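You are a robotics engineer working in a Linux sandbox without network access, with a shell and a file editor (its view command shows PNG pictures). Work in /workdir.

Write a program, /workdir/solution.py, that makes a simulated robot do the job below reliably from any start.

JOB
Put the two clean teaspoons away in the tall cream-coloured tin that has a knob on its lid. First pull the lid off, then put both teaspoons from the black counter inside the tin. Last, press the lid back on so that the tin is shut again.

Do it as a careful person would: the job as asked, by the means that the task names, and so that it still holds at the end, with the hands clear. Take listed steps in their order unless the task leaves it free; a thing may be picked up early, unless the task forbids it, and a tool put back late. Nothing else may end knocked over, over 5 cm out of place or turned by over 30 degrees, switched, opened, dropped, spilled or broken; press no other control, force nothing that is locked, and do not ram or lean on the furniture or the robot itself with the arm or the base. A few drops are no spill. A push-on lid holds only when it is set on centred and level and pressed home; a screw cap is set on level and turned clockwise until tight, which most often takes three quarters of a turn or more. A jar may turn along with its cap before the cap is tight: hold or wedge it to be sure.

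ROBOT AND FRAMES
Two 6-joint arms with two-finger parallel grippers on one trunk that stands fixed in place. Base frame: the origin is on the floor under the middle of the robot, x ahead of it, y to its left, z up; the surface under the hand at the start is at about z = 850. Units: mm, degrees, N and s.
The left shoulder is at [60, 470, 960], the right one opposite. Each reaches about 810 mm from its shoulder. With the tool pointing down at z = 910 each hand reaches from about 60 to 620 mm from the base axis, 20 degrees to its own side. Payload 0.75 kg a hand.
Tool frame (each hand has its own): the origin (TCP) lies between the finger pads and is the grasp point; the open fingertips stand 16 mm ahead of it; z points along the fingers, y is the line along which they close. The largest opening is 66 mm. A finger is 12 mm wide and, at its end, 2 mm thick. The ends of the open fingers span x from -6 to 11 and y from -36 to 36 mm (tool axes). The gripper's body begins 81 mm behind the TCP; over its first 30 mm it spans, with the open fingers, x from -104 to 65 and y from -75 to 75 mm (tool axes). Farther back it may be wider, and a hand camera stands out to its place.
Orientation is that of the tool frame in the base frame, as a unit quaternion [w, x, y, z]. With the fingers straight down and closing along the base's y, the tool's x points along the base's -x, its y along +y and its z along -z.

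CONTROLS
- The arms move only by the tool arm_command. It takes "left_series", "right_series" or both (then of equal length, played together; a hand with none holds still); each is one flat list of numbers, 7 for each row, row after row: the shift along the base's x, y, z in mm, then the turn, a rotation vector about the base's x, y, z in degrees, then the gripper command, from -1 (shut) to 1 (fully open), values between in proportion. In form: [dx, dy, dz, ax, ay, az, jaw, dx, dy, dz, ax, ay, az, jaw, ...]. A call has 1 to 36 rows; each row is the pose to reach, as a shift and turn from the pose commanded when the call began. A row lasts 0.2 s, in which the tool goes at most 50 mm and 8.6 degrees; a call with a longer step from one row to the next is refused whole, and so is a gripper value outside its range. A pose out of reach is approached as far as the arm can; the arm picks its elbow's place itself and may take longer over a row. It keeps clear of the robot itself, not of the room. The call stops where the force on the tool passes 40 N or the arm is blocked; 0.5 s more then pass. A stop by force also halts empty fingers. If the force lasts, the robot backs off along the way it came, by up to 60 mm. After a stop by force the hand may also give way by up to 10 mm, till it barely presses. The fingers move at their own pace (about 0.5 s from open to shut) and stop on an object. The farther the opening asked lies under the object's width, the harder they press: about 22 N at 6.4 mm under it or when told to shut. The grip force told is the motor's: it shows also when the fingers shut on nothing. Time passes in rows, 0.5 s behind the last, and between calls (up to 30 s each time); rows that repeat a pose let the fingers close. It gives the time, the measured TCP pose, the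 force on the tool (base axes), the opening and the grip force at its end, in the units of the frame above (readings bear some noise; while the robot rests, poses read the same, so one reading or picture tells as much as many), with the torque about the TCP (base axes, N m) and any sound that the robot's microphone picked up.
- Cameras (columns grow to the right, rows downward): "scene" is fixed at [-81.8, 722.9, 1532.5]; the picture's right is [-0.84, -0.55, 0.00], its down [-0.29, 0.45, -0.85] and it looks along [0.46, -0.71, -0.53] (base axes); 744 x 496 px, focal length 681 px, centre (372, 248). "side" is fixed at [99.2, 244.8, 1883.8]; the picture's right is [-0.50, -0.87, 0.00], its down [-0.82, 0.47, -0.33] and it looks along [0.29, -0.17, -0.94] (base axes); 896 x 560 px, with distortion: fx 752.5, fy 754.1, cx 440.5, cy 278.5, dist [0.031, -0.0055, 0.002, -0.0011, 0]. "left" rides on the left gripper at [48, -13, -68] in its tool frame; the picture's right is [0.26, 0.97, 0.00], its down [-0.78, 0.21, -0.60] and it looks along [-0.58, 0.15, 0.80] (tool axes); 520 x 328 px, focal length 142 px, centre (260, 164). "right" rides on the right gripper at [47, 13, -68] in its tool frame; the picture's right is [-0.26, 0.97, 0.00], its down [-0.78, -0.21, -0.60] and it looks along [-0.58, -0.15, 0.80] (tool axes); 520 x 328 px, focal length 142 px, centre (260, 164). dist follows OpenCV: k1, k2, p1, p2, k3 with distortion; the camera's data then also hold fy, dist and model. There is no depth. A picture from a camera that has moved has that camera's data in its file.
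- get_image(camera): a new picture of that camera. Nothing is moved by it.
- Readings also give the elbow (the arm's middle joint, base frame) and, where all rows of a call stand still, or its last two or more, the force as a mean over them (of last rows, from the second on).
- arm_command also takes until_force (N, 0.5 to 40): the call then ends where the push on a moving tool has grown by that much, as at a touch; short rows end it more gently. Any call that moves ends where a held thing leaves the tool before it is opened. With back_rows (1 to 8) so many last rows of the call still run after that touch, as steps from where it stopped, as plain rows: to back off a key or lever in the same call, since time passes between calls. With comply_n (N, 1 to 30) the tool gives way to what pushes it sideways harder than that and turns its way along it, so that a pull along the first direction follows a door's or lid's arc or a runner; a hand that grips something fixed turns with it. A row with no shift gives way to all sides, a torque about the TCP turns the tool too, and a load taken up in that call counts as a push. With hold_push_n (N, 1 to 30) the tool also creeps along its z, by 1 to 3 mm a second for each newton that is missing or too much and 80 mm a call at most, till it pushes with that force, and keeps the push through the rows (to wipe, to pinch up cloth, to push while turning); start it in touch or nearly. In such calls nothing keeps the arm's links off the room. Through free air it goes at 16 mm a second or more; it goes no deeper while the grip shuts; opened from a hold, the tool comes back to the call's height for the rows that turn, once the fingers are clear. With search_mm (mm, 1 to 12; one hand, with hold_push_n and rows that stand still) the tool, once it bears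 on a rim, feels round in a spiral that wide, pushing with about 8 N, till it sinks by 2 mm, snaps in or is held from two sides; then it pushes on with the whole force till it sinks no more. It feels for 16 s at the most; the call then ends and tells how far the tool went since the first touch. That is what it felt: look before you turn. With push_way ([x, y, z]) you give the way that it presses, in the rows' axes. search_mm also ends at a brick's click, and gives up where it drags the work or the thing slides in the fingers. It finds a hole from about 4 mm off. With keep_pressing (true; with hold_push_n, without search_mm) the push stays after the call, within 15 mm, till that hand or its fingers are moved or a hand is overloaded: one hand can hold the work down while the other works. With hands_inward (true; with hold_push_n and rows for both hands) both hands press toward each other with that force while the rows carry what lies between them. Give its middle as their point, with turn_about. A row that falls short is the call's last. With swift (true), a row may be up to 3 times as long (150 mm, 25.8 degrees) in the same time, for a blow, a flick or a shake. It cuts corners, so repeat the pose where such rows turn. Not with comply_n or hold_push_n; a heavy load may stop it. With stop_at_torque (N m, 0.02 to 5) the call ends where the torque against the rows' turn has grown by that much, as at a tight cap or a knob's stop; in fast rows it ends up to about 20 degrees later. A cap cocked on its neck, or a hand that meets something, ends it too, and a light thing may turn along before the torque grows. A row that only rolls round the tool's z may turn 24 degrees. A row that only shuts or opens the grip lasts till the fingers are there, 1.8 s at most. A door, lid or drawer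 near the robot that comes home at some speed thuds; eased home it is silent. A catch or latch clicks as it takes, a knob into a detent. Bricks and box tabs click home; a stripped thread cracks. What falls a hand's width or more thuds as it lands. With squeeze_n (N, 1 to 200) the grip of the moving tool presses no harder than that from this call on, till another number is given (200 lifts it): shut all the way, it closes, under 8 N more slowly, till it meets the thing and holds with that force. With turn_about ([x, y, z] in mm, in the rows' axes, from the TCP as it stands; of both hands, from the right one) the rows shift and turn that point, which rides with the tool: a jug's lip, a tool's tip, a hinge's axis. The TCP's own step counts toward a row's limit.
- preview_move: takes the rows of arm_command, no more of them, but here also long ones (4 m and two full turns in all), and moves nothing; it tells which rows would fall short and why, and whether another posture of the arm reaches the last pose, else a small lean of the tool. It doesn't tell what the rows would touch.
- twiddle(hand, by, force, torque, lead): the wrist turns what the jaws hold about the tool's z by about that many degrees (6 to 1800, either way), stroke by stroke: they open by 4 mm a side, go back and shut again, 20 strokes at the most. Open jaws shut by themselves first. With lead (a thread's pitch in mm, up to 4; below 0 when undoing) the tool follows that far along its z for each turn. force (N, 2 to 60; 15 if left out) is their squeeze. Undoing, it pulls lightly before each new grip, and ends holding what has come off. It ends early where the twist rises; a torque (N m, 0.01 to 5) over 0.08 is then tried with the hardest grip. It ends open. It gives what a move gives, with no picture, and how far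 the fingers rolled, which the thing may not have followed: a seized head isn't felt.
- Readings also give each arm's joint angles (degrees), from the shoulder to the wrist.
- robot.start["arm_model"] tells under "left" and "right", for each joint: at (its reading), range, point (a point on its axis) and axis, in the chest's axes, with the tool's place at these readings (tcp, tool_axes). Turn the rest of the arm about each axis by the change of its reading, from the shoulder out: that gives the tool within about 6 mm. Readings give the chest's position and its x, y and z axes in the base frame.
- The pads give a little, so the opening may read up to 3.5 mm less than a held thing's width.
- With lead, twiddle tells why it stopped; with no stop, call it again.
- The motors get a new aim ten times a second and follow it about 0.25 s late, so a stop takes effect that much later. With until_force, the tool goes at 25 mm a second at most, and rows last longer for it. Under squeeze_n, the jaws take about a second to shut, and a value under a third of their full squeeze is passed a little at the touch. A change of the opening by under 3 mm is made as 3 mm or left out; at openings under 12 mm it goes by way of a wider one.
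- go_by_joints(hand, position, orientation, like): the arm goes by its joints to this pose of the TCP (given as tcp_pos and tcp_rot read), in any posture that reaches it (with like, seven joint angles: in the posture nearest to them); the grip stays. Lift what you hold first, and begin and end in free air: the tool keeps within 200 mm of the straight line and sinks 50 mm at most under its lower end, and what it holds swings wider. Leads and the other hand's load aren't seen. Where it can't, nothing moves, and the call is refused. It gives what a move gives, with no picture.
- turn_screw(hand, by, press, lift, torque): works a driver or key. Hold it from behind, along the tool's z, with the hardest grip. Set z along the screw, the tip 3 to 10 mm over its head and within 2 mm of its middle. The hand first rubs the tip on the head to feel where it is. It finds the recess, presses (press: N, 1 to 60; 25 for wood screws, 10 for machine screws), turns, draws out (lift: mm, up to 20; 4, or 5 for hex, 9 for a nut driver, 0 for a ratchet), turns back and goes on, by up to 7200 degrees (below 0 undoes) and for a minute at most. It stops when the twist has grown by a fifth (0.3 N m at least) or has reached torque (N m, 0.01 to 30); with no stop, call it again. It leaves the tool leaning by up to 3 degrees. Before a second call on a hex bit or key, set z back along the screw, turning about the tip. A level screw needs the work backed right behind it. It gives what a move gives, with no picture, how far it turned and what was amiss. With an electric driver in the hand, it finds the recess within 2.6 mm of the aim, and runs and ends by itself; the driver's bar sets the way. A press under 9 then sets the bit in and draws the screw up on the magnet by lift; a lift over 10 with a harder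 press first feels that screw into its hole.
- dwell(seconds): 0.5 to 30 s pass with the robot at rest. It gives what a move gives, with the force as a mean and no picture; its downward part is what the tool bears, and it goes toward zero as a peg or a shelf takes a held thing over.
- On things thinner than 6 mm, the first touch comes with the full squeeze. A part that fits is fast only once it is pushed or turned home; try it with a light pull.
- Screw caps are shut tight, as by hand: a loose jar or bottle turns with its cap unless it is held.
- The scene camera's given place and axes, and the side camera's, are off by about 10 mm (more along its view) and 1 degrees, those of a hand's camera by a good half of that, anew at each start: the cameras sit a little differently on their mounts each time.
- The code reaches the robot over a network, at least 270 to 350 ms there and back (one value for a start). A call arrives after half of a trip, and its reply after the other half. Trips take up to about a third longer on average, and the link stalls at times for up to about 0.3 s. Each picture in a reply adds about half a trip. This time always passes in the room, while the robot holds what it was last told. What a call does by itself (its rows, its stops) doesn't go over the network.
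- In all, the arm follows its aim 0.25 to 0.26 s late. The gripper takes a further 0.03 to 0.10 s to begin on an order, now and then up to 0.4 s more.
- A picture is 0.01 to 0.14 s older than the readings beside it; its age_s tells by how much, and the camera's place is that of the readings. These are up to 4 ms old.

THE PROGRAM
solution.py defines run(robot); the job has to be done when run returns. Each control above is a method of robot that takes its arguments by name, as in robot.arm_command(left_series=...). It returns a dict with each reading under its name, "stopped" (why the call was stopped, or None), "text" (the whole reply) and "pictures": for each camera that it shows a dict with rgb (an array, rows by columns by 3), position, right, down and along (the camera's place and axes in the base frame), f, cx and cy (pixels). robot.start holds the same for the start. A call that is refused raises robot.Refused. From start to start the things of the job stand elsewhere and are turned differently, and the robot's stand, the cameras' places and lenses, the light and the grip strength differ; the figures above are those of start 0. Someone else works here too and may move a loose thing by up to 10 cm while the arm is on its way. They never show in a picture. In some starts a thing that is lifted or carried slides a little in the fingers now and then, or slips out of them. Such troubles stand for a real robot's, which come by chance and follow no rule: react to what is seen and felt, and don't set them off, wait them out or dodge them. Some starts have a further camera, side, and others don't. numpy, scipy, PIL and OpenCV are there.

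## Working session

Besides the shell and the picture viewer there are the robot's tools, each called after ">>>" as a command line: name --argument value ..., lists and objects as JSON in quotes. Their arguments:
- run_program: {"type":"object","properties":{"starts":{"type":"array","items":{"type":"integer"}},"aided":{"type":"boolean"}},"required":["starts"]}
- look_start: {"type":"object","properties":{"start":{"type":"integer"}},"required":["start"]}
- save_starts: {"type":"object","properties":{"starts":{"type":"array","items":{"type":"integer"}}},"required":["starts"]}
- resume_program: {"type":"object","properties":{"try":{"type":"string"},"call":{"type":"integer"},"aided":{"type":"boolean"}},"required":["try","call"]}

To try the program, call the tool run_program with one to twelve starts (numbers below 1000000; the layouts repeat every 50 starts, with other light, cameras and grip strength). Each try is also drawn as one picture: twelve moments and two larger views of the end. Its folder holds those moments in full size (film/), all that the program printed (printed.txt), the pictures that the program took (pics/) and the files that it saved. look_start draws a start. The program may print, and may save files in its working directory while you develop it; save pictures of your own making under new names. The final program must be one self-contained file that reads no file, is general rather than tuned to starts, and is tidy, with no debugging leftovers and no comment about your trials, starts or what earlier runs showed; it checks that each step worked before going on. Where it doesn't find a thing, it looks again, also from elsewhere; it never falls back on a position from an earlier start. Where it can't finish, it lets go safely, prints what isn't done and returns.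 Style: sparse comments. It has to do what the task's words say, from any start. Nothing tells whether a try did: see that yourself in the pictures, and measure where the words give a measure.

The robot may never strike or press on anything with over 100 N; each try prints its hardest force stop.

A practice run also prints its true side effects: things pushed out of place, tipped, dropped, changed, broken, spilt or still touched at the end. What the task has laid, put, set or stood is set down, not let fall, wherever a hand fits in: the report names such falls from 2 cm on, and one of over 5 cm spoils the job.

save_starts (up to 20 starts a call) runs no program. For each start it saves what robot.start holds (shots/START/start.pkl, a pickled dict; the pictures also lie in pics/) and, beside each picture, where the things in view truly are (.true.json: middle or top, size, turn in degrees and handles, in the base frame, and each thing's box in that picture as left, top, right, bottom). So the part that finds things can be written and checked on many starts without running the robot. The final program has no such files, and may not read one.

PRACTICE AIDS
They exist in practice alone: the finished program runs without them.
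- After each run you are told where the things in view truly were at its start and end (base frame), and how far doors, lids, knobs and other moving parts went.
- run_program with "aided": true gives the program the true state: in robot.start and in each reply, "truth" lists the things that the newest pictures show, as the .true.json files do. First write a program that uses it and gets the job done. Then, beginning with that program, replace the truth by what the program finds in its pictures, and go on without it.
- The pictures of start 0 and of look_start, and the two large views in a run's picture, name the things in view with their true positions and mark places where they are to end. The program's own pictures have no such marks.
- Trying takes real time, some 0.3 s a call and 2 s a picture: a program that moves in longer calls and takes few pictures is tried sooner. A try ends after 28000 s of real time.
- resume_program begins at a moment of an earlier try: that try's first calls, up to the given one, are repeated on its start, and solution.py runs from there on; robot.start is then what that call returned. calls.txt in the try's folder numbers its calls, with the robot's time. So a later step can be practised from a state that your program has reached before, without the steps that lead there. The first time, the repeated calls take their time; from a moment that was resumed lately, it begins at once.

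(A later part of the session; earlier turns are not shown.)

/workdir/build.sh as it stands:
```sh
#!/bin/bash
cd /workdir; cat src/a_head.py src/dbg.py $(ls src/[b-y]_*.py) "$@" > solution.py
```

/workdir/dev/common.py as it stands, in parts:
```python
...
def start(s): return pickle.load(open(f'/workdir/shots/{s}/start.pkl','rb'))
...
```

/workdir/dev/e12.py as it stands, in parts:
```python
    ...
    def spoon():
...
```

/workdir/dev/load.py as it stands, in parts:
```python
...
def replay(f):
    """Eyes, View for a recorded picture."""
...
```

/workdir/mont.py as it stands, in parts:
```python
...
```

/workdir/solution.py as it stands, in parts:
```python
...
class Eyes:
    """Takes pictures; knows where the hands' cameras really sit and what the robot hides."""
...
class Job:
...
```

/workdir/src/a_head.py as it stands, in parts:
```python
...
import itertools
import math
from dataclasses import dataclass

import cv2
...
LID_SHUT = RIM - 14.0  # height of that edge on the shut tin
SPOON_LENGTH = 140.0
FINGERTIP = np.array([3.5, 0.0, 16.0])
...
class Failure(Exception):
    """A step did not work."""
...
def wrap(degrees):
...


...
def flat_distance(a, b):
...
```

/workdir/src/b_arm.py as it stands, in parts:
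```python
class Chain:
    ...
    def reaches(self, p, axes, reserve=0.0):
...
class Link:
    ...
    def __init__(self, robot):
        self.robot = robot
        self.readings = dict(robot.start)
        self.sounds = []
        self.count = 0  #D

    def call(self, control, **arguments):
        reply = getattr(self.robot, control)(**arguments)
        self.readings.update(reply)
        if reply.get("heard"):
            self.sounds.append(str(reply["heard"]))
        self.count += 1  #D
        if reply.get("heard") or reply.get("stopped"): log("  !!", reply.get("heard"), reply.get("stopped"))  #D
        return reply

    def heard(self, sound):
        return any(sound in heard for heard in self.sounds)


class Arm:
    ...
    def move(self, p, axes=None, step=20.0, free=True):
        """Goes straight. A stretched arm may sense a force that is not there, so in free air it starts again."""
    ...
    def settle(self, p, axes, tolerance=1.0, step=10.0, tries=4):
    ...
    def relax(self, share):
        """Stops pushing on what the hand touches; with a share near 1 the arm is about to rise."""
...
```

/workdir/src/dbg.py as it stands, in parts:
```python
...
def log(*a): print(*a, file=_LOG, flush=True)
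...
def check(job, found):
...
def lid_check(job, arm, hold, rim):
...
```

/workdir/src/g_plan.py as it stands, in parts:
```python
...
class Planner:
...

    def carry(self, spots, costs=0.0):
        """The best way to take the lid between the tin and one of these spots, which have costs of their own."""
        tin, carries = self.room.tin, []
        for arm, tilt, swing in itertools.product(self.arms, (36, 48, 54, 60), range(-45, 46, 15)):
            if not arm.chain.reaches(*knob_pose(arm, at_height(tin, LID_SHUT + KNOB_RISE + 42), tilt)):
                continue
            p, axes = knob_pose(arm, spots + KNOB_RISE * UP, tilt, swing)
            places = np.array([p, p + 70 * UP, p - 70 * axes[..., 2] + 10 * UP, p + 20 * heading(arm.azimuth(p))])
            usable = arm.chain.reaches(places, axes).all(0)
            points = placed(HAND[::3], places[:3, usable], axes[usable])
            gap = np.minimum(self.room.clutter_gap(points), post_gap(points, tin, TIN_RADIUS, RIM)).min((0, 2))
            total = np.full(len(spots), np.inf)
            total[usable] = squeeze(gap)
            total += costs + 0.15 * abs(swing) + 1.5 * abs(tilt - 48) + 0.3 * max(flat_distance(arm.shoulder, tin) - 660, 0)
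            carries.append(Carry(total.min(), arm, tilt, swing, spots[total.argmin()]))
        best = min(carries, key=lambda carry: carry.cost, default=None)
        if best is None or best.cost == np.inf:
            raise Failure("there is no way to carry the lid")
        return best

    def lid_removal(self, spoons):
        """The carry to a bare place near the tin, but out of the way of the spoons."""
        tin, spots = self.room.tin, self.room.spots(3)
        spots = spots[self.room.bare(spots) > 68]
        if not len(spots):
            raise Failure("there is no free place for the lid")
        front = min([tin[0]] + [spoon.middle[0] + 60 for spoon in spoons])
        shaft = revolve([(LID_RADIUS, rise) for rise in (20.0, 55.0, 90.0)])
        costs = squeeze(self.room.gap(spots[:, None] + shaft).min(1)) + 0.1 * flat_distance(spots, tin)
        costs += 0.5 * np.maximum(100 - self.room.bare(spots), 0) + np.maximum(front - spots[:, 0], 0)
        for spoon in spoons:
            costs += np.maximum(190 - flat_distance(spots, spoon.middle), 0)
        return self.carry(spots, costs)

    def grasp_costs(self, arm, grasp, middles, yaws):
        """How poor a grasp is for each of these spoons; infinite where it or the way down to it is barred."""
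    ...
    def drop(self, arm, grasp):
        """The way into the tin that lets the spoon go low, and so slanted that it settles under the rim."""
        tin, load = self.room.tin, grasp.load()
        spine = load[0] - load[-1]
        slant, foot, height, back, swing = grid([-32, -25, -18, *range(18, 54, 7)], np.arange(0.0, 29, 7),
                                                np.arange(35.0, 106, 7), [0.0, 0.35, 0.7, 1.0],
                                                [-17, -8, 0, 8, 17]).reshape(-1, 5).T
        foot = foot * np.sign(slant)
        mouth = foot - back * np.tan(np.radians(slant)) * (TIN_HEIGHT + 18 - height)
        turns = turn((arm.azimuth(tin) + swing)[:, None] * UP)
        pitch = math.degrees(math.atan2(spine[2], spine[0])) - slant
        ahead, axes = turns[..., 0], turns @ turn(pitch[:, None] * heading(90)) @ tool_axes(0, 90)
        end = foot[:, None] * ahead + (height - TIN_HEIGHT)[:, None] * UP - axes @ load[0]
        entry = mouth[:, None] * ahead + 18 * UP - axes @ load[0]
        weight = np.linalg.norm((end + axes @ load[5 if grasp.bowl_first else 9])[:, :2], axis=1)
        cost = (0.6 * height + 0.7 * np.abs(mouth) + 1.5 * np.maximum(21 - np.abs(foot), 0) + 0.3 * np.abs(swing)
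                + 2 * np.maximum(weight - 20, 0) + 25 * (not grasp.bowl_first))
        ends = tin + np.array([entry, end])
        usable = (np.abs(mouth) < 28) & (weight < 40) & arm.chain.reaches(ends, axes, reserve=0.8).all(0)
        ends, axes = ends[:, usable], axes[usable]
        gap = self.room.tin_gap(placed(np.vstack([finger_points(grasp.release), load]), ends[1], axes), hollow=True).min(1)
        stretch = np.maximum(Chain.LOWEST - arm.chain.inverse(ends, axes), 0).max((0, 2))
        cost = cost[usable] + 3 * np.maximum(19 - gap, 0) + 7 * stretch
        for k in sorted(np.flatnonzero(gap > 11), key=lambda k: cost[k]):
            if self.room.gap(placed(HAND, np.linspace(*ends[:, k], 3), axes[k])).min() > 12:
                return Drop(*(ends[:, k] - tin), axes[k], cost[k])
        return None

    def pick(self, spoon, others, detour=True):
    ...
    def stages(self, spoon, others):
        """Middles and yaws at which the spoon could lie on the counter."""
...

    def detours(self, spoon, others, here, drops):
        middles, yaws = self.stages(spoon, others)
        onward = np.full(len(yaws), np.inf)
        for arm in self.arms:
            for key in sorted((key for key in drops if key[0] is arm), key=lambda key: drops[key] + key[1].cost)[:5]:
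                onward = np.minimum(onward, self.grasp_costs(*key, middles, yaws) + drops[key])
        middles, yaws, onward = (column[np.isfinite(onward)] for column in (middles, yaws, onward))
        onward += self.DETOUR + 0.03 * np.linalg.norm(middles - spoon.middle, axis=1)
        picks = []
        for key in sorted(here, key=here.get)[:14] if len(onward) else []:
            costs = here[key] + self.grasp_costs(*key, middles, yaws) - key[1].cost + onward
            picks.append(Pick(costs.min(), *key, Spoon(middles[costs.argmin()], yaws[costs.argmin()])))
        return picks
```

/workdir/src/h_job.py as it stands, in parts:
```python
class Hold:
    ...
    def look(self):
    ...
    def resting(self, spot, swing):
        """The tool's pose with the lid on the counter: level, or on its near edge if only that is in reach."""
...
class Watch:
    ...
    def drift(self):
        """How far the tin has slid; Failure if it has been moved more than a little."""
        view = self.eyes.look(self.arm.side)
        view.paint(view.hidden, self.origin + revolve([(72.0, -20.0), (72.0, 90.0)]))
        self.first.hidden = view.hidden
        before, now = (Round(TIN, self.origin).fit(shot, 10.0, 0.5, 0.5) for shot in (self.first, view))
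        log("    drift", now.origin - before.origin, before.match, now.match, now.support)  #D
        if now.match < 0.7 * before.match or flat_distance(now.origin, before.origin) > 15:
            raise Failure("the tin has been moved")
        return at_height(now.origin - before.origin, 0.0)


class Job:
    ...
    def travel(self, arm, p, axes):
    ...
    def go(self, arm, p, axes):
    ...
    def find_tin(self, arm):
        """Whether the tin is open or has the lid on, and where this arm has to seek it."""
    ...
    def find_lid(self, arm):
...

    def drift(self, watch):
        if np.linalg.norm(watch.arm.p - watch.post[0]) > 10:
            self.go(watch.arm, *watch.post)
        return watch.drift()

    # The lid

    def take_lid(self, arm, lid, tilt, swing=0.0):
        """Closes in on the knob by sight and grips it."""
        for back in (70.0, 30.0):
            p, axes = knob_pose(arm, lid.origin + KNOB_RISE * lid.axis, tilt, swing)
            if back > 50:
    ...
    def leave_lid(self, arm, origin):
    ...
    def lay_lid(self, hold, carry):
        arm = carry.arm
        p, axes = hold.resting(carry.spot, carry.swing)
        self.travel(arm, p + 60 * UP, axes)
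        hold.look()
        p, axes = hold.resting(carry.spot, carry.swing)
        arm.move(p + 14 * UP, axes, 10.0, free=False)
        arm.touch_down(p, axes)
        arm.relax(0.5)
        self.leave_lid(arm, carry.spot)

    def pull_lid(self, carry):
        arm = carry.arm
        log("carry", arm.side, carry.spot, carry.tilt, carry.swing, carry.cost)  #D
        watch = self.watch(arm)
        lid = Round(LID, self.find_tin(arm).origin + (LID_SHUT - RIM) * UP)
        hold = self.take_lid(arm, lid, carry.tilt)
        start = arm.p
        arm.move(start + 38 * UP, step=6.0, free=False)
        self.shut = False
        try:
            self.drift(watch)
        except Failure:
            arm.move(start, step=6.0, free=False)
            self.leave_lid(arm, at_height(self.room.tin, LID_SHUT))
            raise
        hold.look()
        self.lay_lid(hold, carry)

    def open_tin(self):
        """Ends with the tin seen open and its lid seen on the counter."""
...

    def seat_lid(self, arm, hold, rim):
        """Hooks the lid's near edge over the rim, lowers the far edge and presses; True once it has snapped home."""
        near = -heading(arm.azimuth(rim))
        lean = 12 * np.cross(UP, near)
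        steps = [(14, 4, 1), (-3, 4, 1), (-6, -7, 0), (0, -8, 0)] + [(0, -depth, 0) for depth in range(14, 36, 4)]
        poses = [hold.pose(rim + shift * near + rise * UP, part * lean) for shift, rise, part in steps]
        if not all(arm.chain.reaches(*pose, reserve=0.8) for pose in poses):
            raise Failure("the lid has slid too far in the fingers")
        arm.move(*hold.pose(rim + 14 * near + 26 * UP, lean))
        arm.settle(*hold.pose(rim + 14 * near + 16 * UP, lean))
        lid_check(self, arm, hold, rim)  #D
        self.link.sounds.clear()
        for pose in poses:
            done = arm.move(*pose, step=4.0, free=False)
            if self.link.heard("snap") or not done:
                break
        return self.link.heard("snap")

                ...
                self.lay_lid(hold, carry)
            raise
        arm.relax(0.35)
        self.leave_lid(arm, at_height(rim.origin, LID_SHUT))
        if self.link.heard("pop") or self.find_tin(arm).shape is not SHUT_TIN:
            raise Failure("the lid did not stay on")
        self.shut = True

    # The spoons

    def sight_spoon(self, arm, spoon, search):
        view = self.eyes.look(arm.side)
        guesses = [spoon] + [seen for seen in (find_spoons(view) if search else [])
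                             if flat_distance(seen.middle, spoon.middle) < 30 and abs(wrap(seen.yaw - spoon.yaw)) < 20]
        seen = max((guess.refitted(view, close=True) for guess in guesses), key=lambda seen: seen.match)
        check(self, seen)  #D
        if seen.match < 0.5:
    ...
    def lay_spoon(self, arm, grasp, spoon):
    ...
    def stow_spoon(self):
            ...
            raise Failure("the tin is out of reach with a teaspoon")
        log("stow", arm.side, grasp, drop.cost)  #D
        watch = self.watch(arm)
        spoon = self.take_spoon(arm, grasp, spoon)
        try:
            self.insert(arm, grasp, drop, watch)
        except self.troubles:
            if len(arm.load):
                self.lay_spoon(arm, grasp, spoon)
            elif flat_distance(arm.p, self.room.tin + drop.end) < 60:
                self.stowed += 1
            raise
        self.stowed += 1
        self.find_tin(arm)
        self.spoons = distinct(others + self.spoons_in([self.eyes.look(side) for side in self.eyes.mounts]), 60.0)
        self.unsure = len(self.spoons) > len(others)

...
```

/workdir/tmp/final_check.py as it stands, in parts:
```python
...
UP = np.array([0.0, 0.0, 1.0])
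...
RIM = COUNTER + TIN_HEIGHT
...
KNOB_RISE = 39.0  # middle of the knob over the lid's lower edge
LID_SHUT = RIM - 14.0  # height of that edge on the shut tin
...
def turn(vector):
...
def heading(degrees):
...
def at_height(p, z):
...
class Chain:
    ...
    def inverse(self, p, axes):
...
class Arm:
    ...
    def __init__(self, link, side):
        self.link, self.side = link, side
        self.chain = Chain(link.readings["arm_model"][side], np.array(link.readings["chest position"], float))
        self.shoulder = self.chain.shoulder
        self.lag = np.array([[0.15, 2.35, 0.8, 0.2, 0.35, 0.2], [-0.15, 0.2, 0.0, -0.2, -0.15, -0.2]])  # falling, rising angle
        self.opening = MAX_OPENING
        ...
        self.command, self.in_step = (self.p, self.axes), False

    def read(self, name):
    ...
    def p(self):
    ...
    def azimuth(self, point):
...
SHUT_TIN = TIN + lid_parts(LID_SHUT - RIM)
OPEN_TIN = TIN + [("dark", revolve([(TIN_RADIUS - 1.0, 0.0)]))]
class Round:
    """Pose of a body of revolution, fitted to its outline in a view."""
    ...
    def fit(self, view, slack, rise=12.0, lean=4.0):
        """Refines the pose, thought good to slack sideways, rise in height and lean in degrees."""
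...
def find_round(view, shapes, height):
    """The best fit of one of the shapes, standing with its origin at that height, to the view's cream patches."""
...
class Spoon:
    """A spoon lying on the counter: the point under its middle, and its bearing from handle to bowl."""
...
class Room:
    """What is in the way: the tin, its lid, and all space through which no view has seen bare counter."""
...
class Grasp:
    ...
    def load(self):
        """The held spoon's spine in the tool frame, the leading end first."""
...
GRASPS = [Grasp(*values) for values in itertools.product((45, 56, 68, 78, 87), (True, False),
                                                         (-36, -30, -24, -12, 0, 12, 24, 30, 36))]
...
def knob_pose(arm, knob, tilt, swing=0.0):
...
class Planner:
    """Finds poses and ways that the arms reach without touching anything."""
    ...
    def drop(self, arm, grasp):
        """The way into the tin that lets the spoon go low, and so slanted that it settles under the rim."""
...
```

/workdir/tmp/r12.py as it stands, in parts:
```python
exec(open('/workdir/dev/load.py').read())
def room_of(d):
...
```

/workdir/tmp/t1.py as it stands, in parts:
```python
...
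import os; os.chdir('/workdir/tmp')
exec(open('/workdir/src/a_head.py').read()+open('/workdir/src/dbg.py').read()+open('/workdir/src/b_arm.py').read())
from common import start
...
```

```bash
cd /workdir && cat > tmp/r18.py <<'E'
exec(open('/workdir/dev/load.py').read())
E,v=replay(glob.glob('/workdir/runs/031_start140/v058_*.pkl')[0])
arm=E.arms[0]; arm.chain.skew=np.eye(3)
for d in range(480,800,20):
  rim=at_height(arm.shoulder+d*heading(-35),RIM); near=-heading(arm.azimuth(rim)); s=f'{d}: '
  for tilt in (36,42,48,51,54,57,60):
    q=arm.chain.inverse(*knob_pose(arm, at_height(rim, LID_SHUT+KNOB_RISE+42), tilt))
    o=rim+14*near+4*UP; p,ax=knob_pose(arm,o+KNOB_RISE*UP,tilt); R=turn(12*np.cross(UP,near))
    q2=arm.chain.inverse(o+R@(p-o),R@ax)
    s+=f' | {tilt}: el {q[2]:4.0f} wr {q2[4]*(1 if abs(q2[3])<90 else -1):4.0f}'
  print(s)
print(E.link.readings['arm_model']['left']['range'])
E
python3 tmp/r18.py
```

```text
480:  | 36: el   85 wr   23 | 42: el   91 wr   13 | 48: el   96 wr    3 | 51: el   99 wr   -2 | 54: el  102 wr   -7 | 57: el  104 wr  -12 | 60: el  106 wr  -17
500:  | 36: el   81 wr   23 | 42: el   87 wr   14 | 48: el   92 wr    4 | 51: el   95 wr   -1 | 54: el   97 wr   -6 | 57: el  100 wr  -12 | 60: el  102 wr  -17
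520:  | 36: el   76 wr   24 | 42: el   82 wr   14 | 48: el   88 wr    4 | 51: el   90 wr   -1 | 54: el   93 wr   -6 | 57: el   95 wr  -11 | 60: el   98 wr  -16
540:  | 36: el   70 wr   25 | 42: el   77 wr   15 | 48: el   83 wr    5 | 51: el   86 wr    0 | 54: el   88 wr   -5 | 57: el   91 wr  -10 | 60: el   93 wr  -15
560:  | 36: el   64 wr   26 | 42: el   71 wr   16 | 48: el   78 wr    6 | 51: el   81 wr    1 | 54: el   84 wr   -4 | 57: el   86 wr   -9 | 60: el   89 wr  -14
580:  | 36: el   58 wr   27 | 42: el   66 wr   17 | 48: el   72 wr    7 | 51: el   75 wr    2 | 54: el   78 wr   -3 | 57: el   81 wr   -8 | 60: el   84 wr  -13
600:  | 36: el   51 wr   29 | 42: el   59 wr   19 | 48: el   66 wr    9 | 51: el   70 wr    4 | 54: el   73 wr   -1 | 57: el   76 wr   -6 | 60: el   78 wr  -11
620:  | 36: el   42 wr   31 | 42: el   52 wr   21 | 48: el   60 wr   10 | 51: el   64 wr    5 | 54: el   67 wr    0 | 57: el   70 wr   -5 | 60: el   73 wr  -10
640:  | 36: el   31 wr   33 | 42: el   43 wr   23 | 48: el   53 wr   12 | 51: el   57 wr    7 | 54: el   60 wr    2 | 57: el   64 wr   -3 | 60: el   67 wr   -8
660:  | 36: el   14 wr   36 | 42: el   33 wr   25 | 48: el   44 wr   15 | 51: el   49 wr    9 | 54: el   53 wr    4 | 57: el   57 wr   -1 | 60: el   60 wr   -6
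680:  | 36: el  nan wr   39 | 42: el   17 wr   28 | 48: el   34 wr   17 | 51: el   40 wr   12 | 54: el   45 wr    7 | 57: el   49 wr    2 | 60: el   53 wr   -3
700:  | 36: el  nan wr   43 | 42: el  nan wr   31 | 48: el   19 wr   20 | 51: el   28 wr   15 | 54: el   34 wr    9 | 57: el   39 wr    4 | 60: el   44 wr   -1
720:  | 36: el  nan wr   48 | 42: el  nan wr   35 | 48: el  nan wr   23 | 51: el  nan wr   18 | 54: el   19 wr   13 | 57: el   27 wr    7 | 60: el   33 wr    2
740:  | 36: el  nan wr   59 | 42: el  nan wr   40 | 48: el  nan wr   28 | 51: el  nan wr   22 | 54: el  nan wr   16 | 57: el  nan wr   11 | 60: el   16 wr    6
760:  | 36: el  nan wr  nan | 42: el  nan wr  nan | 48: el  nan wr   34 | 51: el  nan wr   27 | 54: el  nan wr   21 | 57: el  nan wr   15 | 60: el  nan wr   10
780:  | 36: el  nan wr  nan | 42: el  nan wr  nan | 48: el  nan wr  nan | 51: el  nan wr   36 | 54: el  nan wr   28 | 57: el  nan wr   21 | 60: el  nan wr   15
[[-175.0, 175.0], [-104.0, 70.0], [0.0, 0.0], [2.0, 178.0], [-175.0, 175.0], [-105.0, 126.0], [-175.0, 175.0]]
```

```bash
cd /workdir && cat > tmp/r19.py <<'E'
exec(open('/workdir/dev/load.py').read())
out=[]
for d in sorted(glob.glob('/workdir/shots/*'),key=lambda s:int(s.split('/')[-1])):
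    T=[]
    for f in glob.glob(d+'/**/*.true.json',recursive=True):
        j=json.load(open(f)); T+= j if isinstance(j,list) else j.get('things',[])
    t=[t for t in T if t['name']=='tea canister' and 'centre' in t][0]['centre']
    out.append((round(min(math.hypot(t[0]-60,t[1]-s) for s in(470,-470))), int(d.split('/')[-1])))
print(sorted(out))
E
python3 tmp/r19.py
```

```text
[(565, 28), (579, 19), (582, 14), (595, 0), (604, 18), (605, 25), (610, 41), (614, 47), (615, 39), (624, 26), (636, 43), (638, 3), (643, 30), (645, 9), (648, 12), (652, 48), (654, 16), (657, 2), (664, 6), (664, 22), (666, 17), (666, 32), (667, 7), (668, 46), (669, 5), (669, 13), (670, 31), (670, 45), (672, 4), (672, 11), (675, 33), (675, 35), (676, 15), (677, 42), (678, 34), (679, 36), (679, 49), (680, 8), (681, 10), (684, 29), (685, 1), (686, 21), (687, 38), (688, 20), (688, 27), (690, 44), (691, 40), (693, 24), (696, 37), (701, 23)]
```

```bash
cd /workdir && for f in $(grep -l "a teaspoon is not where" runs/02[4-9]*/dbg.txt runs/03*/dbg.txt); do echo "== $f"; grep "^spoons\|TROUBLE\|^detour\|^stow" $f | sed 's/array(//g; s/  */ /g; s/np.float64//g' | cut -c1-150 | head -9; done
```

```text
== runs/028_start133/dbg.txt
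spoons [([518.8, 163. , 850. ]), 270, 1.0), ([ 527.8, -237.5, 850. ]), 272, 1.0)]
stow left Grasp(station=38, bowl_first=True, lean=36) 158.02416836729094
TROUBLE stow_spoon a teaspoon is not where it was
spoons [([ 525.3, -234. , 850. ]), 272, 1.0), ([590.3, 185.5, 850. ]), 274, 1.0)]
stow right Grasp(station=80, bowl_first=True, lean=0) 60.94022903395637
spoons []
stow left Grasp(station=38, bowl_first=True, lean=36) 155.6414661958679
spoons []
TROUBLE close_tin the lid is nowhere to be seen
== runs/029_start110/dbg.txt
spoons [([467.7, 202.5, 850. ]), 268, 1.0), ([ 473.2, -190.5, 850. ]), 268, 1.0)]
TROUBLE open_tin the tin is not where it was
stow left Grasp(station=45, bowl_first=True, lean=12) 37.21819850394646
TROUBLE stow_spoon something slipped out of the left hand
spoons [([474.2, 205.5, 850. ]), 270, 1.0), ([ 472.7, -189. , 850. ]), 268, 1.0)]
stow left Grasp(station=45, bowl_first=True, lean=24) 34.34343316195004
TROUBLE stow_spoon a teaspoon is not where it was
spoons [([ 472.7, -190. , 850. ]), 269, 1.0), ([576.8, 240.7, 850. ]), 256, 1.0)]
TROUBLE stow_spoon the tin is not where it was
== runs/029_start112/dbg.txt
spoons [([458.3, 197.5, 850. ]), 270, 1.0), ([ 481.3, -186.5, 850. ]), 271, 1.0)]
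stow left Grasp(station=45, bowl_first=True, lean=24) 57.00264349645177
TROUBLE stow_spoon a teaspoon is not where it was
spoons [([ 481.3, -187. , 850. ]), 271, 1.0), ([507.8, 251. , 850. ]), 272, 1.0)]
stow right Grasp(station=87, bowl_first=False, lean=12) 67.6352675428362
spoons []
stow left Grasp(station=45, bowl_first=True, lean=24) 57.002643496451746
spoons []
== runs/030_start124/dbg.txt
spoons [([460.2, 143. , 850. ]), 268, 1.0), ([ 489.3, -246.5, 850. ]), 272, 1.0)]
stow left Grasp(station=45, bowl_first=True, lean=36) 45.12216564886814
spoons []
stow right Grasp(station=45, bowl_first=True, lean=12) 43.071041396128834
TROUBLE stow_spoon a teaspoon is not where it was
spoons [([ 429.2, -213.5, 850. ]), 266, 1.0)]
stow right Grasp(station=68, bowl_first=False, lean=0) 80.13357334525114
spoons []
== runs/031_start129/dbg.txt
spoons [([408.8, 152.5, 850. ]), 270, 1.0), ([ 435.8, -242. , 850. ]), 272, 1.0)]
stow left Grasp(station=45, bowl_first=True, lean=36) 43.485515954207706
TROUBLE stow_spoon something slipped out of the left hand
spoons [([407.7, 155. , 850. ]), 270, 1.0), ([ 433.8, -243.5, 850. ]), 272, 1.0)]
stow left Grasp(station=45, bowl_first=True, lean=36) 42.72216564886814
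spoons []
stow right Grasp(station=45, bowl_first=True, lean=12) 38.17104139612883
TROUBLE stow_spoon a teaspoon is not where it was
spoons [([ 512. , -198.3, 850. ]), 273, 1.0)]
```

```bash
cd /workdir && cat > tmp/r20.py <<'E'
exec(open('/workdir/dev/load.py').read())
E,v=replay(glob.glob('/workdir/runs/031_start140/v058_*.pkl')[0])
arm=E.arms[0]; arm.chain.skew=np.eye(3)
room=Room(); room.clutter_gap=lambda p: np.full(p.shape[:-1],200.0); P=Planner(E.arms,E,room)
for d in range(660,810,15):
  room.tin=at_height(arm.shoulder+d*heading(-35),RIM)
  ds=sorted(((x.cost,g) for g in GRASPS if g.lean>=0 and (x:=P.drop(arm,g))),key=lambda t:t[0])
  print(d,len(ds),[(round(c),g.station,g.bowl_first,g.lean) for c,g in ds[:4]])
  s=''
  rim=room.tin; near=-heading(arm.azimuth(rim))
  for tilt in (54,57,60,63,66,69,72):
    q=arm.chain.inverse(*knob_pose(arm, at_height(rim, LID_SHUT+KNOB_RISE+42), tilt))
    o=rim+14*near+4*UP; p,ax=knob_pose(arm,o+KNOB_RISE*UP,tilt); R=turn(12*np.cross(UP,near))
    q2=arm.chain.inverse(o+R@(p-o),R@ax)
    s+=f' | {tilt}: el {q[2]:4.0f} wr {q2[4]*(1 if abs(q2[3])<90 else -1):4.0f}'
  print('     ',s)
print(arm.chain.upper,arm.chain.fore,arm.chain.hand)
E
python3 tmp/r20.py
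```

```text
660 51 [(37, 45, True, 12), (38, 56, True, 24), (41, 38, True, 36), (41, 45, True, 24)]
       | 54: el   53 wr    4 | 57: el   57 wr   -1 | 60: el   60 wr   -6 | 63: el   63 wr  -11 | 66: el   66 wr  -16 | 69: el   68 wr  -20 | 72: el   70 wr  -25
675 50 [(38, 45, True, 12), (41, 38, True, 36), (44, 56, True, 12), (45, 45, True, 0)]
       | 54: el   47 wr    6 | 57: el   51 wr    1 | 60: el   55 wr   -4 | 63: el   58 wr   -9 | 66: el   61 wr  -14 | 69: el   63 wr  -19 | 72: el   66 wr  -23
690 49 [(38, 45, True, 12), (41, 38, True, 36), (44, 56, True, 12), (45, 45, True, 0)]
       | 54: el   40 wr    8 | 57: el   44 wr    3 | 60: el   48 wr   -2 | 63: el   52 wr   -7 | 66: el   55 wr  -12 | 69: el   58 wr  -17 | 72: el   61 wr  -22
705 49 [(41, 38, True, 36), (45, 45, True, 0), (45, 45, True, 36), (49, 45, True, 12)]
       | 54: el   31 wr   10 | 57: el   37 wr    5 | 60: el   41 wr   -0 | 63: el   46 wr   -5 | 66: el   49 wr  -10 | 69: el   52 wr  -15 | 72: el   55 wr  -20
720 47 [(41, 38, True, 36), (45, 45, True, 0), (45, 45, True, 36), (51, 45, True, 30)]
       | 54: el   19 wr   13 | 57: el   27 wr    7 | 60: el   33 wr    2 | 63: el   38 wr   -3 | 66: el   42 wr   -8 | 69: el   46 wr  -13 | 72: el   49 wr  -17
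735 47 [(41, 38, True, 36), (45, 45, True, 36), (51, 45, True, 30), (53, 45, True, 0)]
       | 54: el  nan wr   15 | 57: el   11 wr   10 | 60: el   22 wr    5 | 63: el   29 wr   -0 | 66: el   34 wr   -5 | 69: el   38 wr  -10 | 72: el   42 wr  -15
750 46 [(41, 38, True, 36), (45, 45, True, 36), (51, 45, True, 30), (54, 45, True, 24)]
       | 54: el  nan wr   18 | 57: el  nan wr   13 | 60: el  nan wr    8 | 63: el   14 wr    2 | 66: el   23 wr   -3 | 69: el   29 wr   -8 | 72: el   33 wr  -12
765 43 [(41, 38, True, 36), (45, 45, True, 36), (51, 45, True, 30), (54, 45, True, 24)]
       | 54: el  nan wr   22 | 57: el  nan wr   16 | 60: el  nan wr   11 | 63: el  nan wr    5 | 66: el  nan wr    0 | 69: el   14 wr   -5 | 72: el   21 wr   -9
780 40 [(39, 38, True, 36), (43, 45, True, 36), (51, 45, True, 30), (51, 56, True, 36)]
       | 54: el  nan wr   28 | 57: el  nan wr   21 | 60: el  nan wr   15 | 63: el  nan wr    9 | 66: el  nan wr    4 | 69: el  nan wr   -1 | 72: el  nan wr   -6
795 38 [(51, 38, True, 36), (54, 45, True, 24), (54, 45, True, 36), (54, 45, True, 30)]
       | 54: el  nan wr  nan | 57: el  nan wr   29 | 60: el  nan wr   21 | 63: el  nan wr   14 | 66: el  nan wr    9 | 69: el  nan wr    3 | 72: el  nan wr   -2
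305.8981693309067 299.90153384069237 199.71627374853563
```

```bash
cd /workdir && python3 - <<'E'
import re
def sub(f,a,b):
    s=open(f).read(); assert s.count(a)==1,(f,a,s.count(a)); open(f,'w').write(s.replace(a,b))
B,G,H='src/b_arm.py','src/g_plan.py','src/h_job.py'
sub(B,'''        self.sounds = []
''','''        self.lid_sound = None  # the lid pops as it comes off and snaps as it goes home
''')
sub(B,'''        if reply.get("heard"):
            self.sounds.append(str(reply["heard"]))
''','''        self.lid_sound = [self.lid_sound, *re.findall("pop|snap", str(reply.get("heard")))][-1]
''')
sub(B,'''
    def heard(self, sound):
        return any(sound in heard for heard in self.sounds)
''','')
sub('src/a_head.py','import math\n','import math\nimport re\n')
sub('src/a_head.py','SPOON_LENGTH = 140.0','HOOK_LEAN = 12.0  # of the lid, while one edge is hooked over the rim\nSPOON_LENGTH = 140.0')
sub(G,'''    def carry(self, spots, costs=0.0):
        """The best way to take the lid between the tin and one of these spots, which have costs of their own."""
        tin, carries = self.room.tin, []
        for arm, tilt, swing in itertools.product(self.arms, (36, 48, 54, 60), range(-45, 46, 15)):
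            if not arm.chain.reaches(*knob_pose(arm, at_height(tin, LID_SHUT + KNOB_RISE + 42), tilt)):
                continue
''','''    def knob_holds(self):
        """The arms and tilts of the fingers with which the lid can be worked over the tin, and their costs."""
        knob, holds = self.room.tin + KNOB_RISE * UP, []
        for arm, tilt in itertools.product(self.arms, range(36, 61, 3)):
            high = knob_pose(arm, knob + 28 * UP, tilt)
            leaning = knob_pose(arm, knob - 22 * heading(arm.azimuth(knob)), tilt + HOOK_LEAN)
            if arm.chain.reaches(*high, reserve=0.7):
                stretch = 3 * max(32 - arm.chain.inverse(*high)[2], 0) + 0.3 * max(flat_distance(arm.shoulder, knob) - 660, 0)
                holds.append((arm, tilt, stretch + 1.5 * abs(tilt - 48) + 30 * (not arm.chain.reaches(*leaning))))
        return holds

    def carry(self, spots, costs=0.0, held=None):
        """The best way to take the lid between the tin and one of these spots, which have costs of their own."""
        tin, carries = self.room.tin, []
        holds = [(held.arm, held.tilt, 0.0)] if held else self.knob_holds()
        for (arm, tilt, cost), swing in itertools.product(holds, range(-45, 46, 15)):
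''')
sub(G,'''            total += costs + 0.15 * abs(swing) + 1.5 * abs(tilt - 48) + 0.3 * max(flat_distance(arm.shoulder, tin) - 660, 0)
''','''            total += costs + cost + 0.15 * abs(swing)
''')
sub(G,'def lid_removal(self, spoons):','def lid_removal(self, spoons, held=None):')
sub(G,'return self.carry(spots, costs)','return self.carry(spots, costs, held)')
sub(G,'''    def detours(self''','''    def put_back(self, arm, grasp, spoon, others):
        """A stage near the place from which the held spoon was taken."""
        middles, yaws = self.stages(spoon, others)
        costs = self.grasp_costs(arm, grasp, middles, yaws) + 0.2 * flat_distance(middles, spoon.middle)
        if not np.isfinite(costs).any():
            raise Failure("there is no free place for a teaspoon")
        best = np.argmin(costs + 0.2 * np.abs(wrap(yaws - spoon.yaw)))
        return Spoon(middles[best], yaws[best])

    def detours(self''')

sub(H,'''        """How far the tin has slid; Failure if it has been moved more than a little."""
''','''        """How far the tin has slid; None if it has been moved more than a little."""
''')
sub(H,'''            raise Failure("the tin has been moved")
        return at_height(now.origin - before.origin, 0.0)''','''            return None
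        return at_height(now.origin - before.origin, 0.0)''')
sub(H,'''    def drift(self, watch):
        if np.linalg.norm(watch.arm.p - watch.post[0]) > 10:
            self.go(watch.arm, *watch.post)
        return watch.drift()
''','''    def drift(self, watch):
        """How far the tin has slid. If it has been moved away, its new place is noted and the step fails."""
        if np.linalg.norm(watch.arm.p - watch.post[0]) > 10:
            self.go(watch.arm, *watch.post)
        drift = watch.drift()
        if drift is None:
            if tin := find_round(self.eyes.look(watch.arm.side), (OPEN_TIN,), RIM):
                self.room.tin = at_height(tin.origin, RIM)
            raise Failure("the tin has been moved")
        return drift
''')
sub(H,'''        arm = carry.arm
        p, axes = hold.resting(carry.spot, carry.swing)
        self.travel(arm, p + 60 * UP, axes)
''','''        arm, carry = carry.arm, self.plan.lid_removal(self.spoons, held=carry)
        p, axes = hold.resting(carry.spot, carry.swing)
        self.travel(arm, p + 60 * UP, axes)
''')
sub(H,'''        except Failure:
            arm.move(start, step=6.0, free=False)
            self.leave_lid(arm, at_height(self.room.tin, LID_SHUT))
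            raise
''','''        except Failure:
            if self.link.lid_sound != "pop":  # the tin has come up with its lid
                arm.move(start, step=6.0, free=False)
                self.leave_lid(arm, at_height(self.room.tin, LID_SHUT))
                raise
''')
a=open(H).read(); i=a.index('    def seat_lid('); j=a.index('    # The spoons')
a=a[:i]+'''    def seat_lid(self, arm, hold, rim, side):
        """Hooks the lid over the rim on one side, levels it and presses; True once it has snapped home."""
        out = heading(arm.azimuth(rim) + side)
        steps = [(14, 26, 1), (14, 16, 1), (14, 4, 1), (-3, 4, 1), (-6, -7, 0), (0, -8, 0)]
        steps += [(0, -depth, 0) for depth in range(14, 36, 4)]
        poses = [hold.pose(rim + shift * out + rise * UP, part * HOOK_LEAN * np.cross(UP, out)) for shift, rise, part in steps]
        if not all(arm.chain.reaches(*pose, reserve=0.8) for pose in poses):
            return False
        log("  hook", side)  #D
        arm.move(*poses[0])
        arm.settle(*poses[1])
        lid_check(self, arm, hold, rim)  #D
        self.link.lid_sound = None
        for pose in poses[2:]:
            done = arm.move(*pose, step=4.0, free=False)
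            if self.link.lid_sound == "snap":
                return True
            if not done:
                break
        print("  no snap", self.link.count)  #D
        arm.move(*hold.pose(rim + 32 * UP), step=6.0, free=False)
        return False

    def sight_rim(self, arm, tilt):
        """The rim as seen from nearly the posture in which the lid will be set on it."""
        p, axes = knob_pose(arm, self.room.tin + (KNOB_RISE + 5) * UP, tilt)
        self.travel(arm, p - 35 * axes[:, 2] - 45 * heading(arm.azimuth(p)), axes)
        rim = Round(OPEN_TIN, self.room.tin).fit(self.eyes.look(arm.side), 10.0, 6.0, 3.0)
        check(self, rim)  #D
        return rim.origin if rim.match > 0.6 and rim.support > 40 else self.room.tin

    def close_tin(self):
        looker, lid = self.open_tin()
        carry = self.plan.carry(self.room.lid[None])
        arm = carry.arm
        log("carry", arm.side, carry.spot, carry.tilt, carry.swing, carry.cost)  #D
        if arm is not looker:
            lid = self.find_lid(arm)
        watch = self.watch(arm)
        self.find_tin(arm)
        rim = self.sight_rim(arm, carry.tilt)
        hold = self.take_lid(arm, lid, carry.tilt, carry.swing)
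        try:
            arm.move(arm.p + 55 * UP, step=10.0, free=False)
            self.travel(arm, *hold.pose(rim + 32 * UP))
            for side in (180, 90, -90):
                hold.look()
                if self.seat_lid(arm, hold, rim + self.drift(watch), side):
                    break
            else:
                raise Failure("the lid does not go home")
        except self.troubles:
            if len(arm.load):
                self.lay_lid(hold, carry)
            raise
        arm.relax(0.35)
        self.leave_lid(arm, at_height(rim, LID_SHUT))
        if self.find_tin(arm).shape is not SHUT_TIN or self.link.lid_sound != "snap":
            raise Failure("the lid did not stay on")
        self.shut = True

'''+a[j:]
open(H,'w').write(a)
sub(H,'self.lay_spoon(arm, grasp, spoon)\n','self.lay_spoon(arm, grasp, self.plan.put_back(arm, grasp, spoon, others))\n')
E
cat tmp/r14.py | head -30; ls tmp/*.py | tr '\n' ' '; grep -ln "resume\|def run" tmp/*.py dev/*.py
```

```text
exec(open('/workdir/tmp/r15.py').read().split("if __name__=='__main__':\n    P")[0])
import time
ims=[]
for run in sys.argv[1:]:
  for d in sorted(glob.glob(f'runs/{run}*')):
    P,sp=real(d); R=P.room; t=time.time()
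    R.lid=at_height(R.tin,LID_SHUT)
    c=P.lid_removal(sp); R.lid=c.spot; print(d[5:],'tin',R.tin[:2],'lid',c.arm.side,c.spot[:2],c.tilt,c.swing,round(c.cost),f'{time.time()-t:.1f}s')
    im,px=pic(R,sp,3); cv2.circle(im,px(c.spot),21,(255,0,255),2); ims.append(im)
    for i,s in enumerate(sp):
        t=time.time()
        try:
            pk=P.pick(s,sp[i+1:]); g=pk.grasp; o=f'{pk.cost:.0f} {pk.arm.side} {g.station},{int(g.bowl_first)},{g.lean}'
            if pk.stage:
                k=P.pick(pk.stage,[],False); g=k.grasp; o+=f' -> {pk.stage.middle[:2]} {pk.stage.yaw} {k.cost:.0f} {k.arm.side} {g.station},{int(g.bowl_first)},{g.lean}'
                cv2.line(im,px(pk.stage.place(0)),px(pk.stage.place(140)),(255,0,255),2)
        except Failure as f: o=str(f)
        print('   ',s.middle[:2],o,f'{time.time()-t:.1f}s')
mont(ims,3,'tmp/s.png')
tmp/col.py tmp/final_check.py tmp/l1.py tmp/l2.py tmp/lay.py tmp/lay2.py tmp/p1.py tmp/p2.py tmp/r1.py tmp/r10.py tmp/r11.py tmp/r12.py tmp/r13.py tmp/r14.py tmp/r15.py tmp/r16.py tmp/r17.py tmp/r18.py tmp/r19.py tmp/r2.py tmp/r20.py tmp/r3.py tmp/r4.py tmp/r5.py tmp/r6.py tmp/r7.py tmp/r8.py tmp/r9.py tmp/t1.py tmp/t2.py tmp/t3.py tmp/t4.py tmp/tab.py tmp/final_check.py
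dev/e1.py
dev/e10.py
dev/e11.py
dev/e12.py
dev/e13.py
dev/e14.py
dev/e15.py
dev/e16.py
dev/e17.py
dev/e18.py
dev/e2.py
dev/e3.py
dev/e4.py
dev/e5.py
dev/e6.py
dev/e7.py
dev/e8.py
dev/e9.py
dev/job_v1.py
```

```bash
cd /workdir && python3 tmp/r14.py 031_start1[014][034] 2>&1 | grep "lid" ; cat > dev/x_side.py <<'E'
_seat = Job.seat_lid
def _seat2(self, arm, hold, rim, side):
    order = {180: 90, 90: -90, -90: 180} if int(self.link.robot.start["right_tcp_pos"][0] * 10) % 2 else {180: -90, 90: 90, -90: 180}
    return _seat(self, arm, hold, rim, order[side])
Job.seat_lid = _seat2
_einit = Eyes.__init__
def _einit2(self, link, arms):
    _einit(self, link, arms); self.fixed = ["scene"]
Eyes.__init__ = _einit2
E
./build.sh dev/x_side.py && python3 -c "import ast;ast.parse(open('solution.py').read())"
```

```text
031_start103 tin [527.  36.] lid left [656. 208.] 48 0 22 1.1s
031_start114 tin [495. -83.] lid right [ 632. -224.] 42 0 29 0.8s
031_start140 tin [622.  68.] lid left [680. 232.] 51 0 31 0.7s
031_start144 tin [627. -76.] lid right [ 680. -248.] 51 0 32 0.3s
```

>>> run_program --starts '[128,119,123,137,194,118]' --aided true

```text
start 128: the program ran to its end; ended at 378 s after 191 calls; force stops 0; side effects: none; picture: runs/032_start128/film.png
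truly, at the start (base frame, mm): tea canister middle [459.0, -70.0, 917.0], turned 42.0 degrees; teaspoon middle [410.0, 150.0, 857.0], turned -90.0 degrees; teaspoon middle [430.0, -240.0, 857.0], turned -90.0 degrees; lid middle [459.0, -70.0, 993.0], turned 42.0 degrees; can of tomatoes middle [330.0, -50.0, 905.0], turned -90.0 degrees; garlic skin middle [558.0, 466.0, 866.0], turned -90.0 degrees; ramekin middle [350.0, -410.0, 873.0], turned -90.0 degrees
truly, at the end (base frame, mm): tea canister middle [461.0, -68.0, 917.0], turned 43.0 degrees; teaspoon middle [465.0, -80.0, 915.0], turned 124.0 degrees; teaspoon middle [457.0, -67.0, 906.0], turned 44.0 degrees; ramekin middle [350.0, -410.0, 873.0], turned -90.0 degrees; mortar middle [598.0, -462.0, 895.0], turned -90.0 degrees; kitchen scale middle [390.0, -630.0, 859.0], turned -90.0 degrees; kitchen scale tare button middle [304.0, -685.0, 869.0], slid to -0.0 (shut 0.0, open 2.0); pestle middle [620.0, -670.0, 869.0], turned -65.0 degrees; lid middle [461.0, -68.0, 993.0], turned 44.0 degrees
truly, parts that move: kitchen scale tare button slides from 0 (shut) to 2 (open) mm: -0 at the start, -0 to -0 on the way, -0 at the end

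start 119: the program ran to its end; ended at 659 s after 297 calls; force stops 0; side effects: none; picture: runs/032_start119/film.png
truly, at the start (base frame, mm): tea canister middle [481.0, 72.0, 917.0], turned 146.0 degrees; teaspoon middle [410.0, 250.0, 857.0], turned -90.0 degrees; teaspoon middle [430.0, -140.0, 857.0], turned -90.0 degrees; lid middle [481.0, 72.0, 993.0], turned 146.0 degrees; can of tomatoes middle [330.0, 50.0, 905.0], turned -90.0 degrees; ramekin middle [350.0, -310.0, 873.0], turned -90.0 degrees
truly, at the end (base frame, mm): tea canister middle [480.0, 73.0, 917.0], turned 146.0 degrees; teaspoon middle [339.0, 265.0, 857.0], turned -101.0 degrees; teaspoon middle [428.0, -96.0, 857.0], turned -98.0 degrees; kitchen scale middle [390.0, -530.0, 859.0], turned -90.0 degrees; kitchen scale tare button middle [304.0, -585.0, 869.0], slid to -0.0 (shut 0.0, open 2.0); ramekin middle [350.0, -310.0, 873.0], turned -90.0 degrees; mortar middle [598.0, -362.0, 895.0], turned -90.0 degrees; garlic skin middle [558.0, 567.0, 866.0], turned -90.0 degrees; garlic skin middle [563.0, 556.0, 866.0], turned -90.0 degrees; garlic skin middle [578.0, 557.0, 866.0], turned -90.0 degrees; pestle middle [620.0, -570.0, 869.0], turned -65.0 degrees; lid middle [480.0, 73.0, 993.0], turned 142.0 degrees
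truly, parts that move: kitchen scale tare button slides from 0 (shut) to 2 (open) mm: -0 at the start, -0 to -0 on the way, -0 at the end; dial turns from 0 (shut) to 355 (open) degrees: 0 at the start, 0 to 0 on the way, 0 at the end
  trouble: stow_spoon 88 a teaspoon is not where it was
  trouble: stow_spoon 134 something slipped out of the right hand
  trouble: stow_spoon 173 a teaspoon is not where it was
  trouble: stow_spoon 209 a teaspoon is not where it was
  trouble: stow_spoon 247 a teaspoon is not where it was
Stopped: a teaspoon is not where it was.
Not done: the teaspoons are not both in the tin.

start 123: the program ran to its end; ended at 685 s after 385 calls; force stops 9, the hardest at 40 N; side effects: none; picture: runs/032_start123/film.png
truly, at the start (base frame, mm): tea canister middle [600.0, 23.0, 917.0], turned 41.0 degrees; teaspoon middle [410.0, 250.0, 857.0], turned -90.0 degrees; teaspoon middle [430.0, -140.0, 857.0], turned -90.0 degrees; can of tomatoes middle [330.0, 50.0, 905.0], turned -90.0 degrees; ramekin middle [350.0, -310.0, 873.0], turned -90.0 degrees; lid middle [600.0, 23.0, 993.0], turned 41.0 degrees
truly, at the end (base frame, mm): tea canister middle [598.0, 22.0, 917.0], turned 43.0 degrees; teaspoon middle [604.0, 29.0, 907.0], turned 133.0 degrees; teaspoon middle [597.0, 23.0, 906.0], turned -138.0 degrees; kitchen scale middle [390.0, -530.0, 859.0], turned -90.0 degrees; kitchen scale tare button middle [304.0, -585.0, 869.0], slid to -0.0 (shut 0.0, open 2.0); ramekin middle [350.0, -310.0, 873.0], turned -90.0 degrees; garlic bulb middle [569.0, 569.0, 877.0], turned -90.0 degrees; garlic skin middle [558.0, 567.0, 866.0], turned -90.0 degrees; garlic skin middle [563.0, 556.0, 866.0], turned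 -90.0 degrees; mortar middle [598.0, -362.0, 895.0], turned -90.0 degrees; garlic skin middle [578.0, 557.0, 866.0], turned -90.0 degrees; garlic skin middle [579.0, 574.0, 866.0], turned -90.0 degrees; pestle middle [620.0, -570.0, 869.0], turned -65.0 degrees
truly, parts that move: kitchen scale tare button slides from 0 (shut) to 2 (open) mm: -0 at the start, -0 to -0 on the way, -0 at the end
  trouble: close_tin 191 the lid did not stay on
  trouble: close_tin 271 the lid did not stay on
  trouble: close_tin 351 the lid did not stay on
  trouble: close_tin 379 the left arm was stopped
Stopped: the left arm was stopped.
Not done: the tin is not shut.

start 137: the program ran to its end; ended at 369 s after 195 calls; force stops 0; side effects: none; picture: runs/032_start137/film.png
truly, at the start (base frame, mm): tea canister middle [579.0, 7.0, 917.0], turned 55.0 degrees; teaspoon middle [410.0, 250.0, 857.0], turned -90.0 degrees; teaspoon middle [430.0, -140.0, 857.0], turned -90.0 degrees; can of tomatoes middle [330.0, 50.0, 905.0], turned -90.0 degrees; lid middle [579.0, 7.0, 993.0], turned 55.0 degrees; ramekin middle [350.0, -310.0, 873.0], turned -90.0 degrees
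truly, at the end (base frame, mm): tea canister middle [575.0, 3.0, 917.0], turned 54.0 degrees; teaspoon middle [591.0, 1.0, 917.0], turned 142.0 degrees; teaspoon middle [576.0, 2.0, 906.0], turned -150.0 degrees; kitchen scale middle [390.0, -530.0, 859.0], turned -90.0 degrees; kitchen scale tare button middle [304.0, -585.0, 869.0], slid to -0.0 (shut 0.0, open 2.0); ramekin middle [350.0, -310.0, 873.0], turned -90.0 degrees; garlic bulb middle [569.0, 569.0, 877.0], turned -90.0 degrees; garlic skin middle [558.0, 566.0, 866.0], turned -90.0 degrees; garlic skin middle [563.0, 555.0, 866.0], turned -90.0 degrees; mortar middle [598.0, -362.0, 895.0], turned -90.0 degrees; garlic skin middle [579.0, 557.0, 866.0], turned -90.0 degrees; pestle middle [620.0, -570.0, 869.0], turned -65.0 degrees
truly, parts that move: kitchen scale tare button slides from 0 (shut) to 2 (open) mm: -0 at the start, -0 to -0 on the way, -0 at the end

start 194: the program ran to its end; ended at 346 s after 188 calls; force stops 0; side effects: none; picture: runs/032_start194/film.png
truly, at the start (base frame, mm): tea canister middle [627.0, -76.0, 917.0], turned 63.0 degrees; teaspoon middle [460.0, 150.0, 857.0], turned -90.0 degrees; teaspoon middle [480.0, -240.0, 857.0], turned -90.0 degrees; can of tomatoes middle [380.0, -50.0, 905.0], turned -90.0 degrees; ramekin middle [400.0, -410.0, 873.0], turned -90.0 degrees; lid middle [627.0, -76.0, 993.0], turned 63.0 degrees; garlic bulb middle [619.0, 469.0, 877.0], turned -90.0 degrees; garlic skin middle [608.0, 466.0, 866.0], turned -90.0 degrees; garlic skin middle [613.0, 455.0, 866.0], turned -90.0 degrees
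truly, at the end (base frame, mm): tea canister middle [625.0, -78.0, 917.0], turned 63.0 degrees; teaspoon middle [620.0, -60.0, 916.0], turned -45.0 degrees; teaspoon middle [638.0, -81.0, 914.0], turned -154.0 degrees; ramekin middle [400.0, -410.0, 873.0], turned -90.0 degrees; kitchen scale middle [440.0, -630.0, 859.0], turned -90.0 degrees; kitchen scale tare button middle [354.0, -685.0, 869.0], slid to -0.0 (shut 0.0, open 2.0); garlic bulb middle [619.0, 469.0, 877.0], turned -90.0 degrees; garlic skin middle [608.0, 466.0, 866.0], turned -90.0 degrees; mortar middle [648.0, -462.0, 895.0], turned -90.0 degrees; garlic skin middle [613.0, 455.0, 866.0], turned -90.0 degrees; garlic skin middle [629.0, 457.0, 866.0], turned -90.0 degrees
truly, parts that move: kitchen scale tare button slides from 0 (shut) to 2 (open) mm: -0 at the start, -0 to -0 on the way, -0 at the end

start 118: the program ran to its end; ended at 368 s after 189 calls; force stops 0; side effects: none; picture: runs/032_start118/film.png
truly, at the start (base frame, mm): tea canister middle [502.0, 58.0, 917.0], turned -158.0 degrees; teaspoon middle [460.0, 250.0, 857.0], turned -90.0 degrees; teaspoon middle [480.0, -140.0, 857.0], turned -90.0 degrees; can of tomatoes middle [380.0, 50.0, 905.0], turned -90.0 degrees; kitchen scale tare button middle [354.0, -585.0, 869.0], slid to -0.0 (shut 0.0, open 2.0); lid middle [502.0, 58.0, 993.0], turned -158.0 degrees; kitchen scale middle [440.0, -530.0, 859.0], turned -90.0 degrees; ramekin middle [400.0, -310.0, 873.0], turned -90.0 degrees
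truly, at the end (base frame, mm): tea canister middle [500.0, 59.0, 917.0], turned -159.0 degrees; teaspoon middle [510.0, 57.0, 913.0], turned 143.0 degrees; teaspoon middle [501.0, 68.0, 913.0], turned -109.0 degrees; kitchen scale middle [440.0, -530.0, 859.0], turned -90.0 degrees; kitchen scale tare button middle [354.0, -585.0, 869.0], slid to -0.0 (shut 0.0, open 2.0); ramekin middle [400.0, -310.0, 873.0], turned -90.0 degrees; garlic bulb middle [619.0, 569.0, 877.0], turned -90.0 degrees; garlic skin middle [608.0, 567.0, 866.0], turned -90.0 degrees; garlic skin middle [613.0, 556.0, 866.0], turned -90.0 degrees; garlic skin middle [615.0, 576.0, 866.0], turned -90.0 degrees; mortar middle [648.0, -362.0, 895.0], turned -90.0 degrees; garlic skin middle [628.0, 557.0, 866.0], turned -90.0 degrees; garlic skin middle [629.0, 574.0, 866.0], turned -90.0 degrees; pestle middle [670.0, -570.0, 869.0], turned -65.0 degrees
truly, parts that move: kitchen scale tare button slides from 0 (shut) to 2 (open) mm: -0 at the start, -0 to -0 on the way, -0 at the end
```

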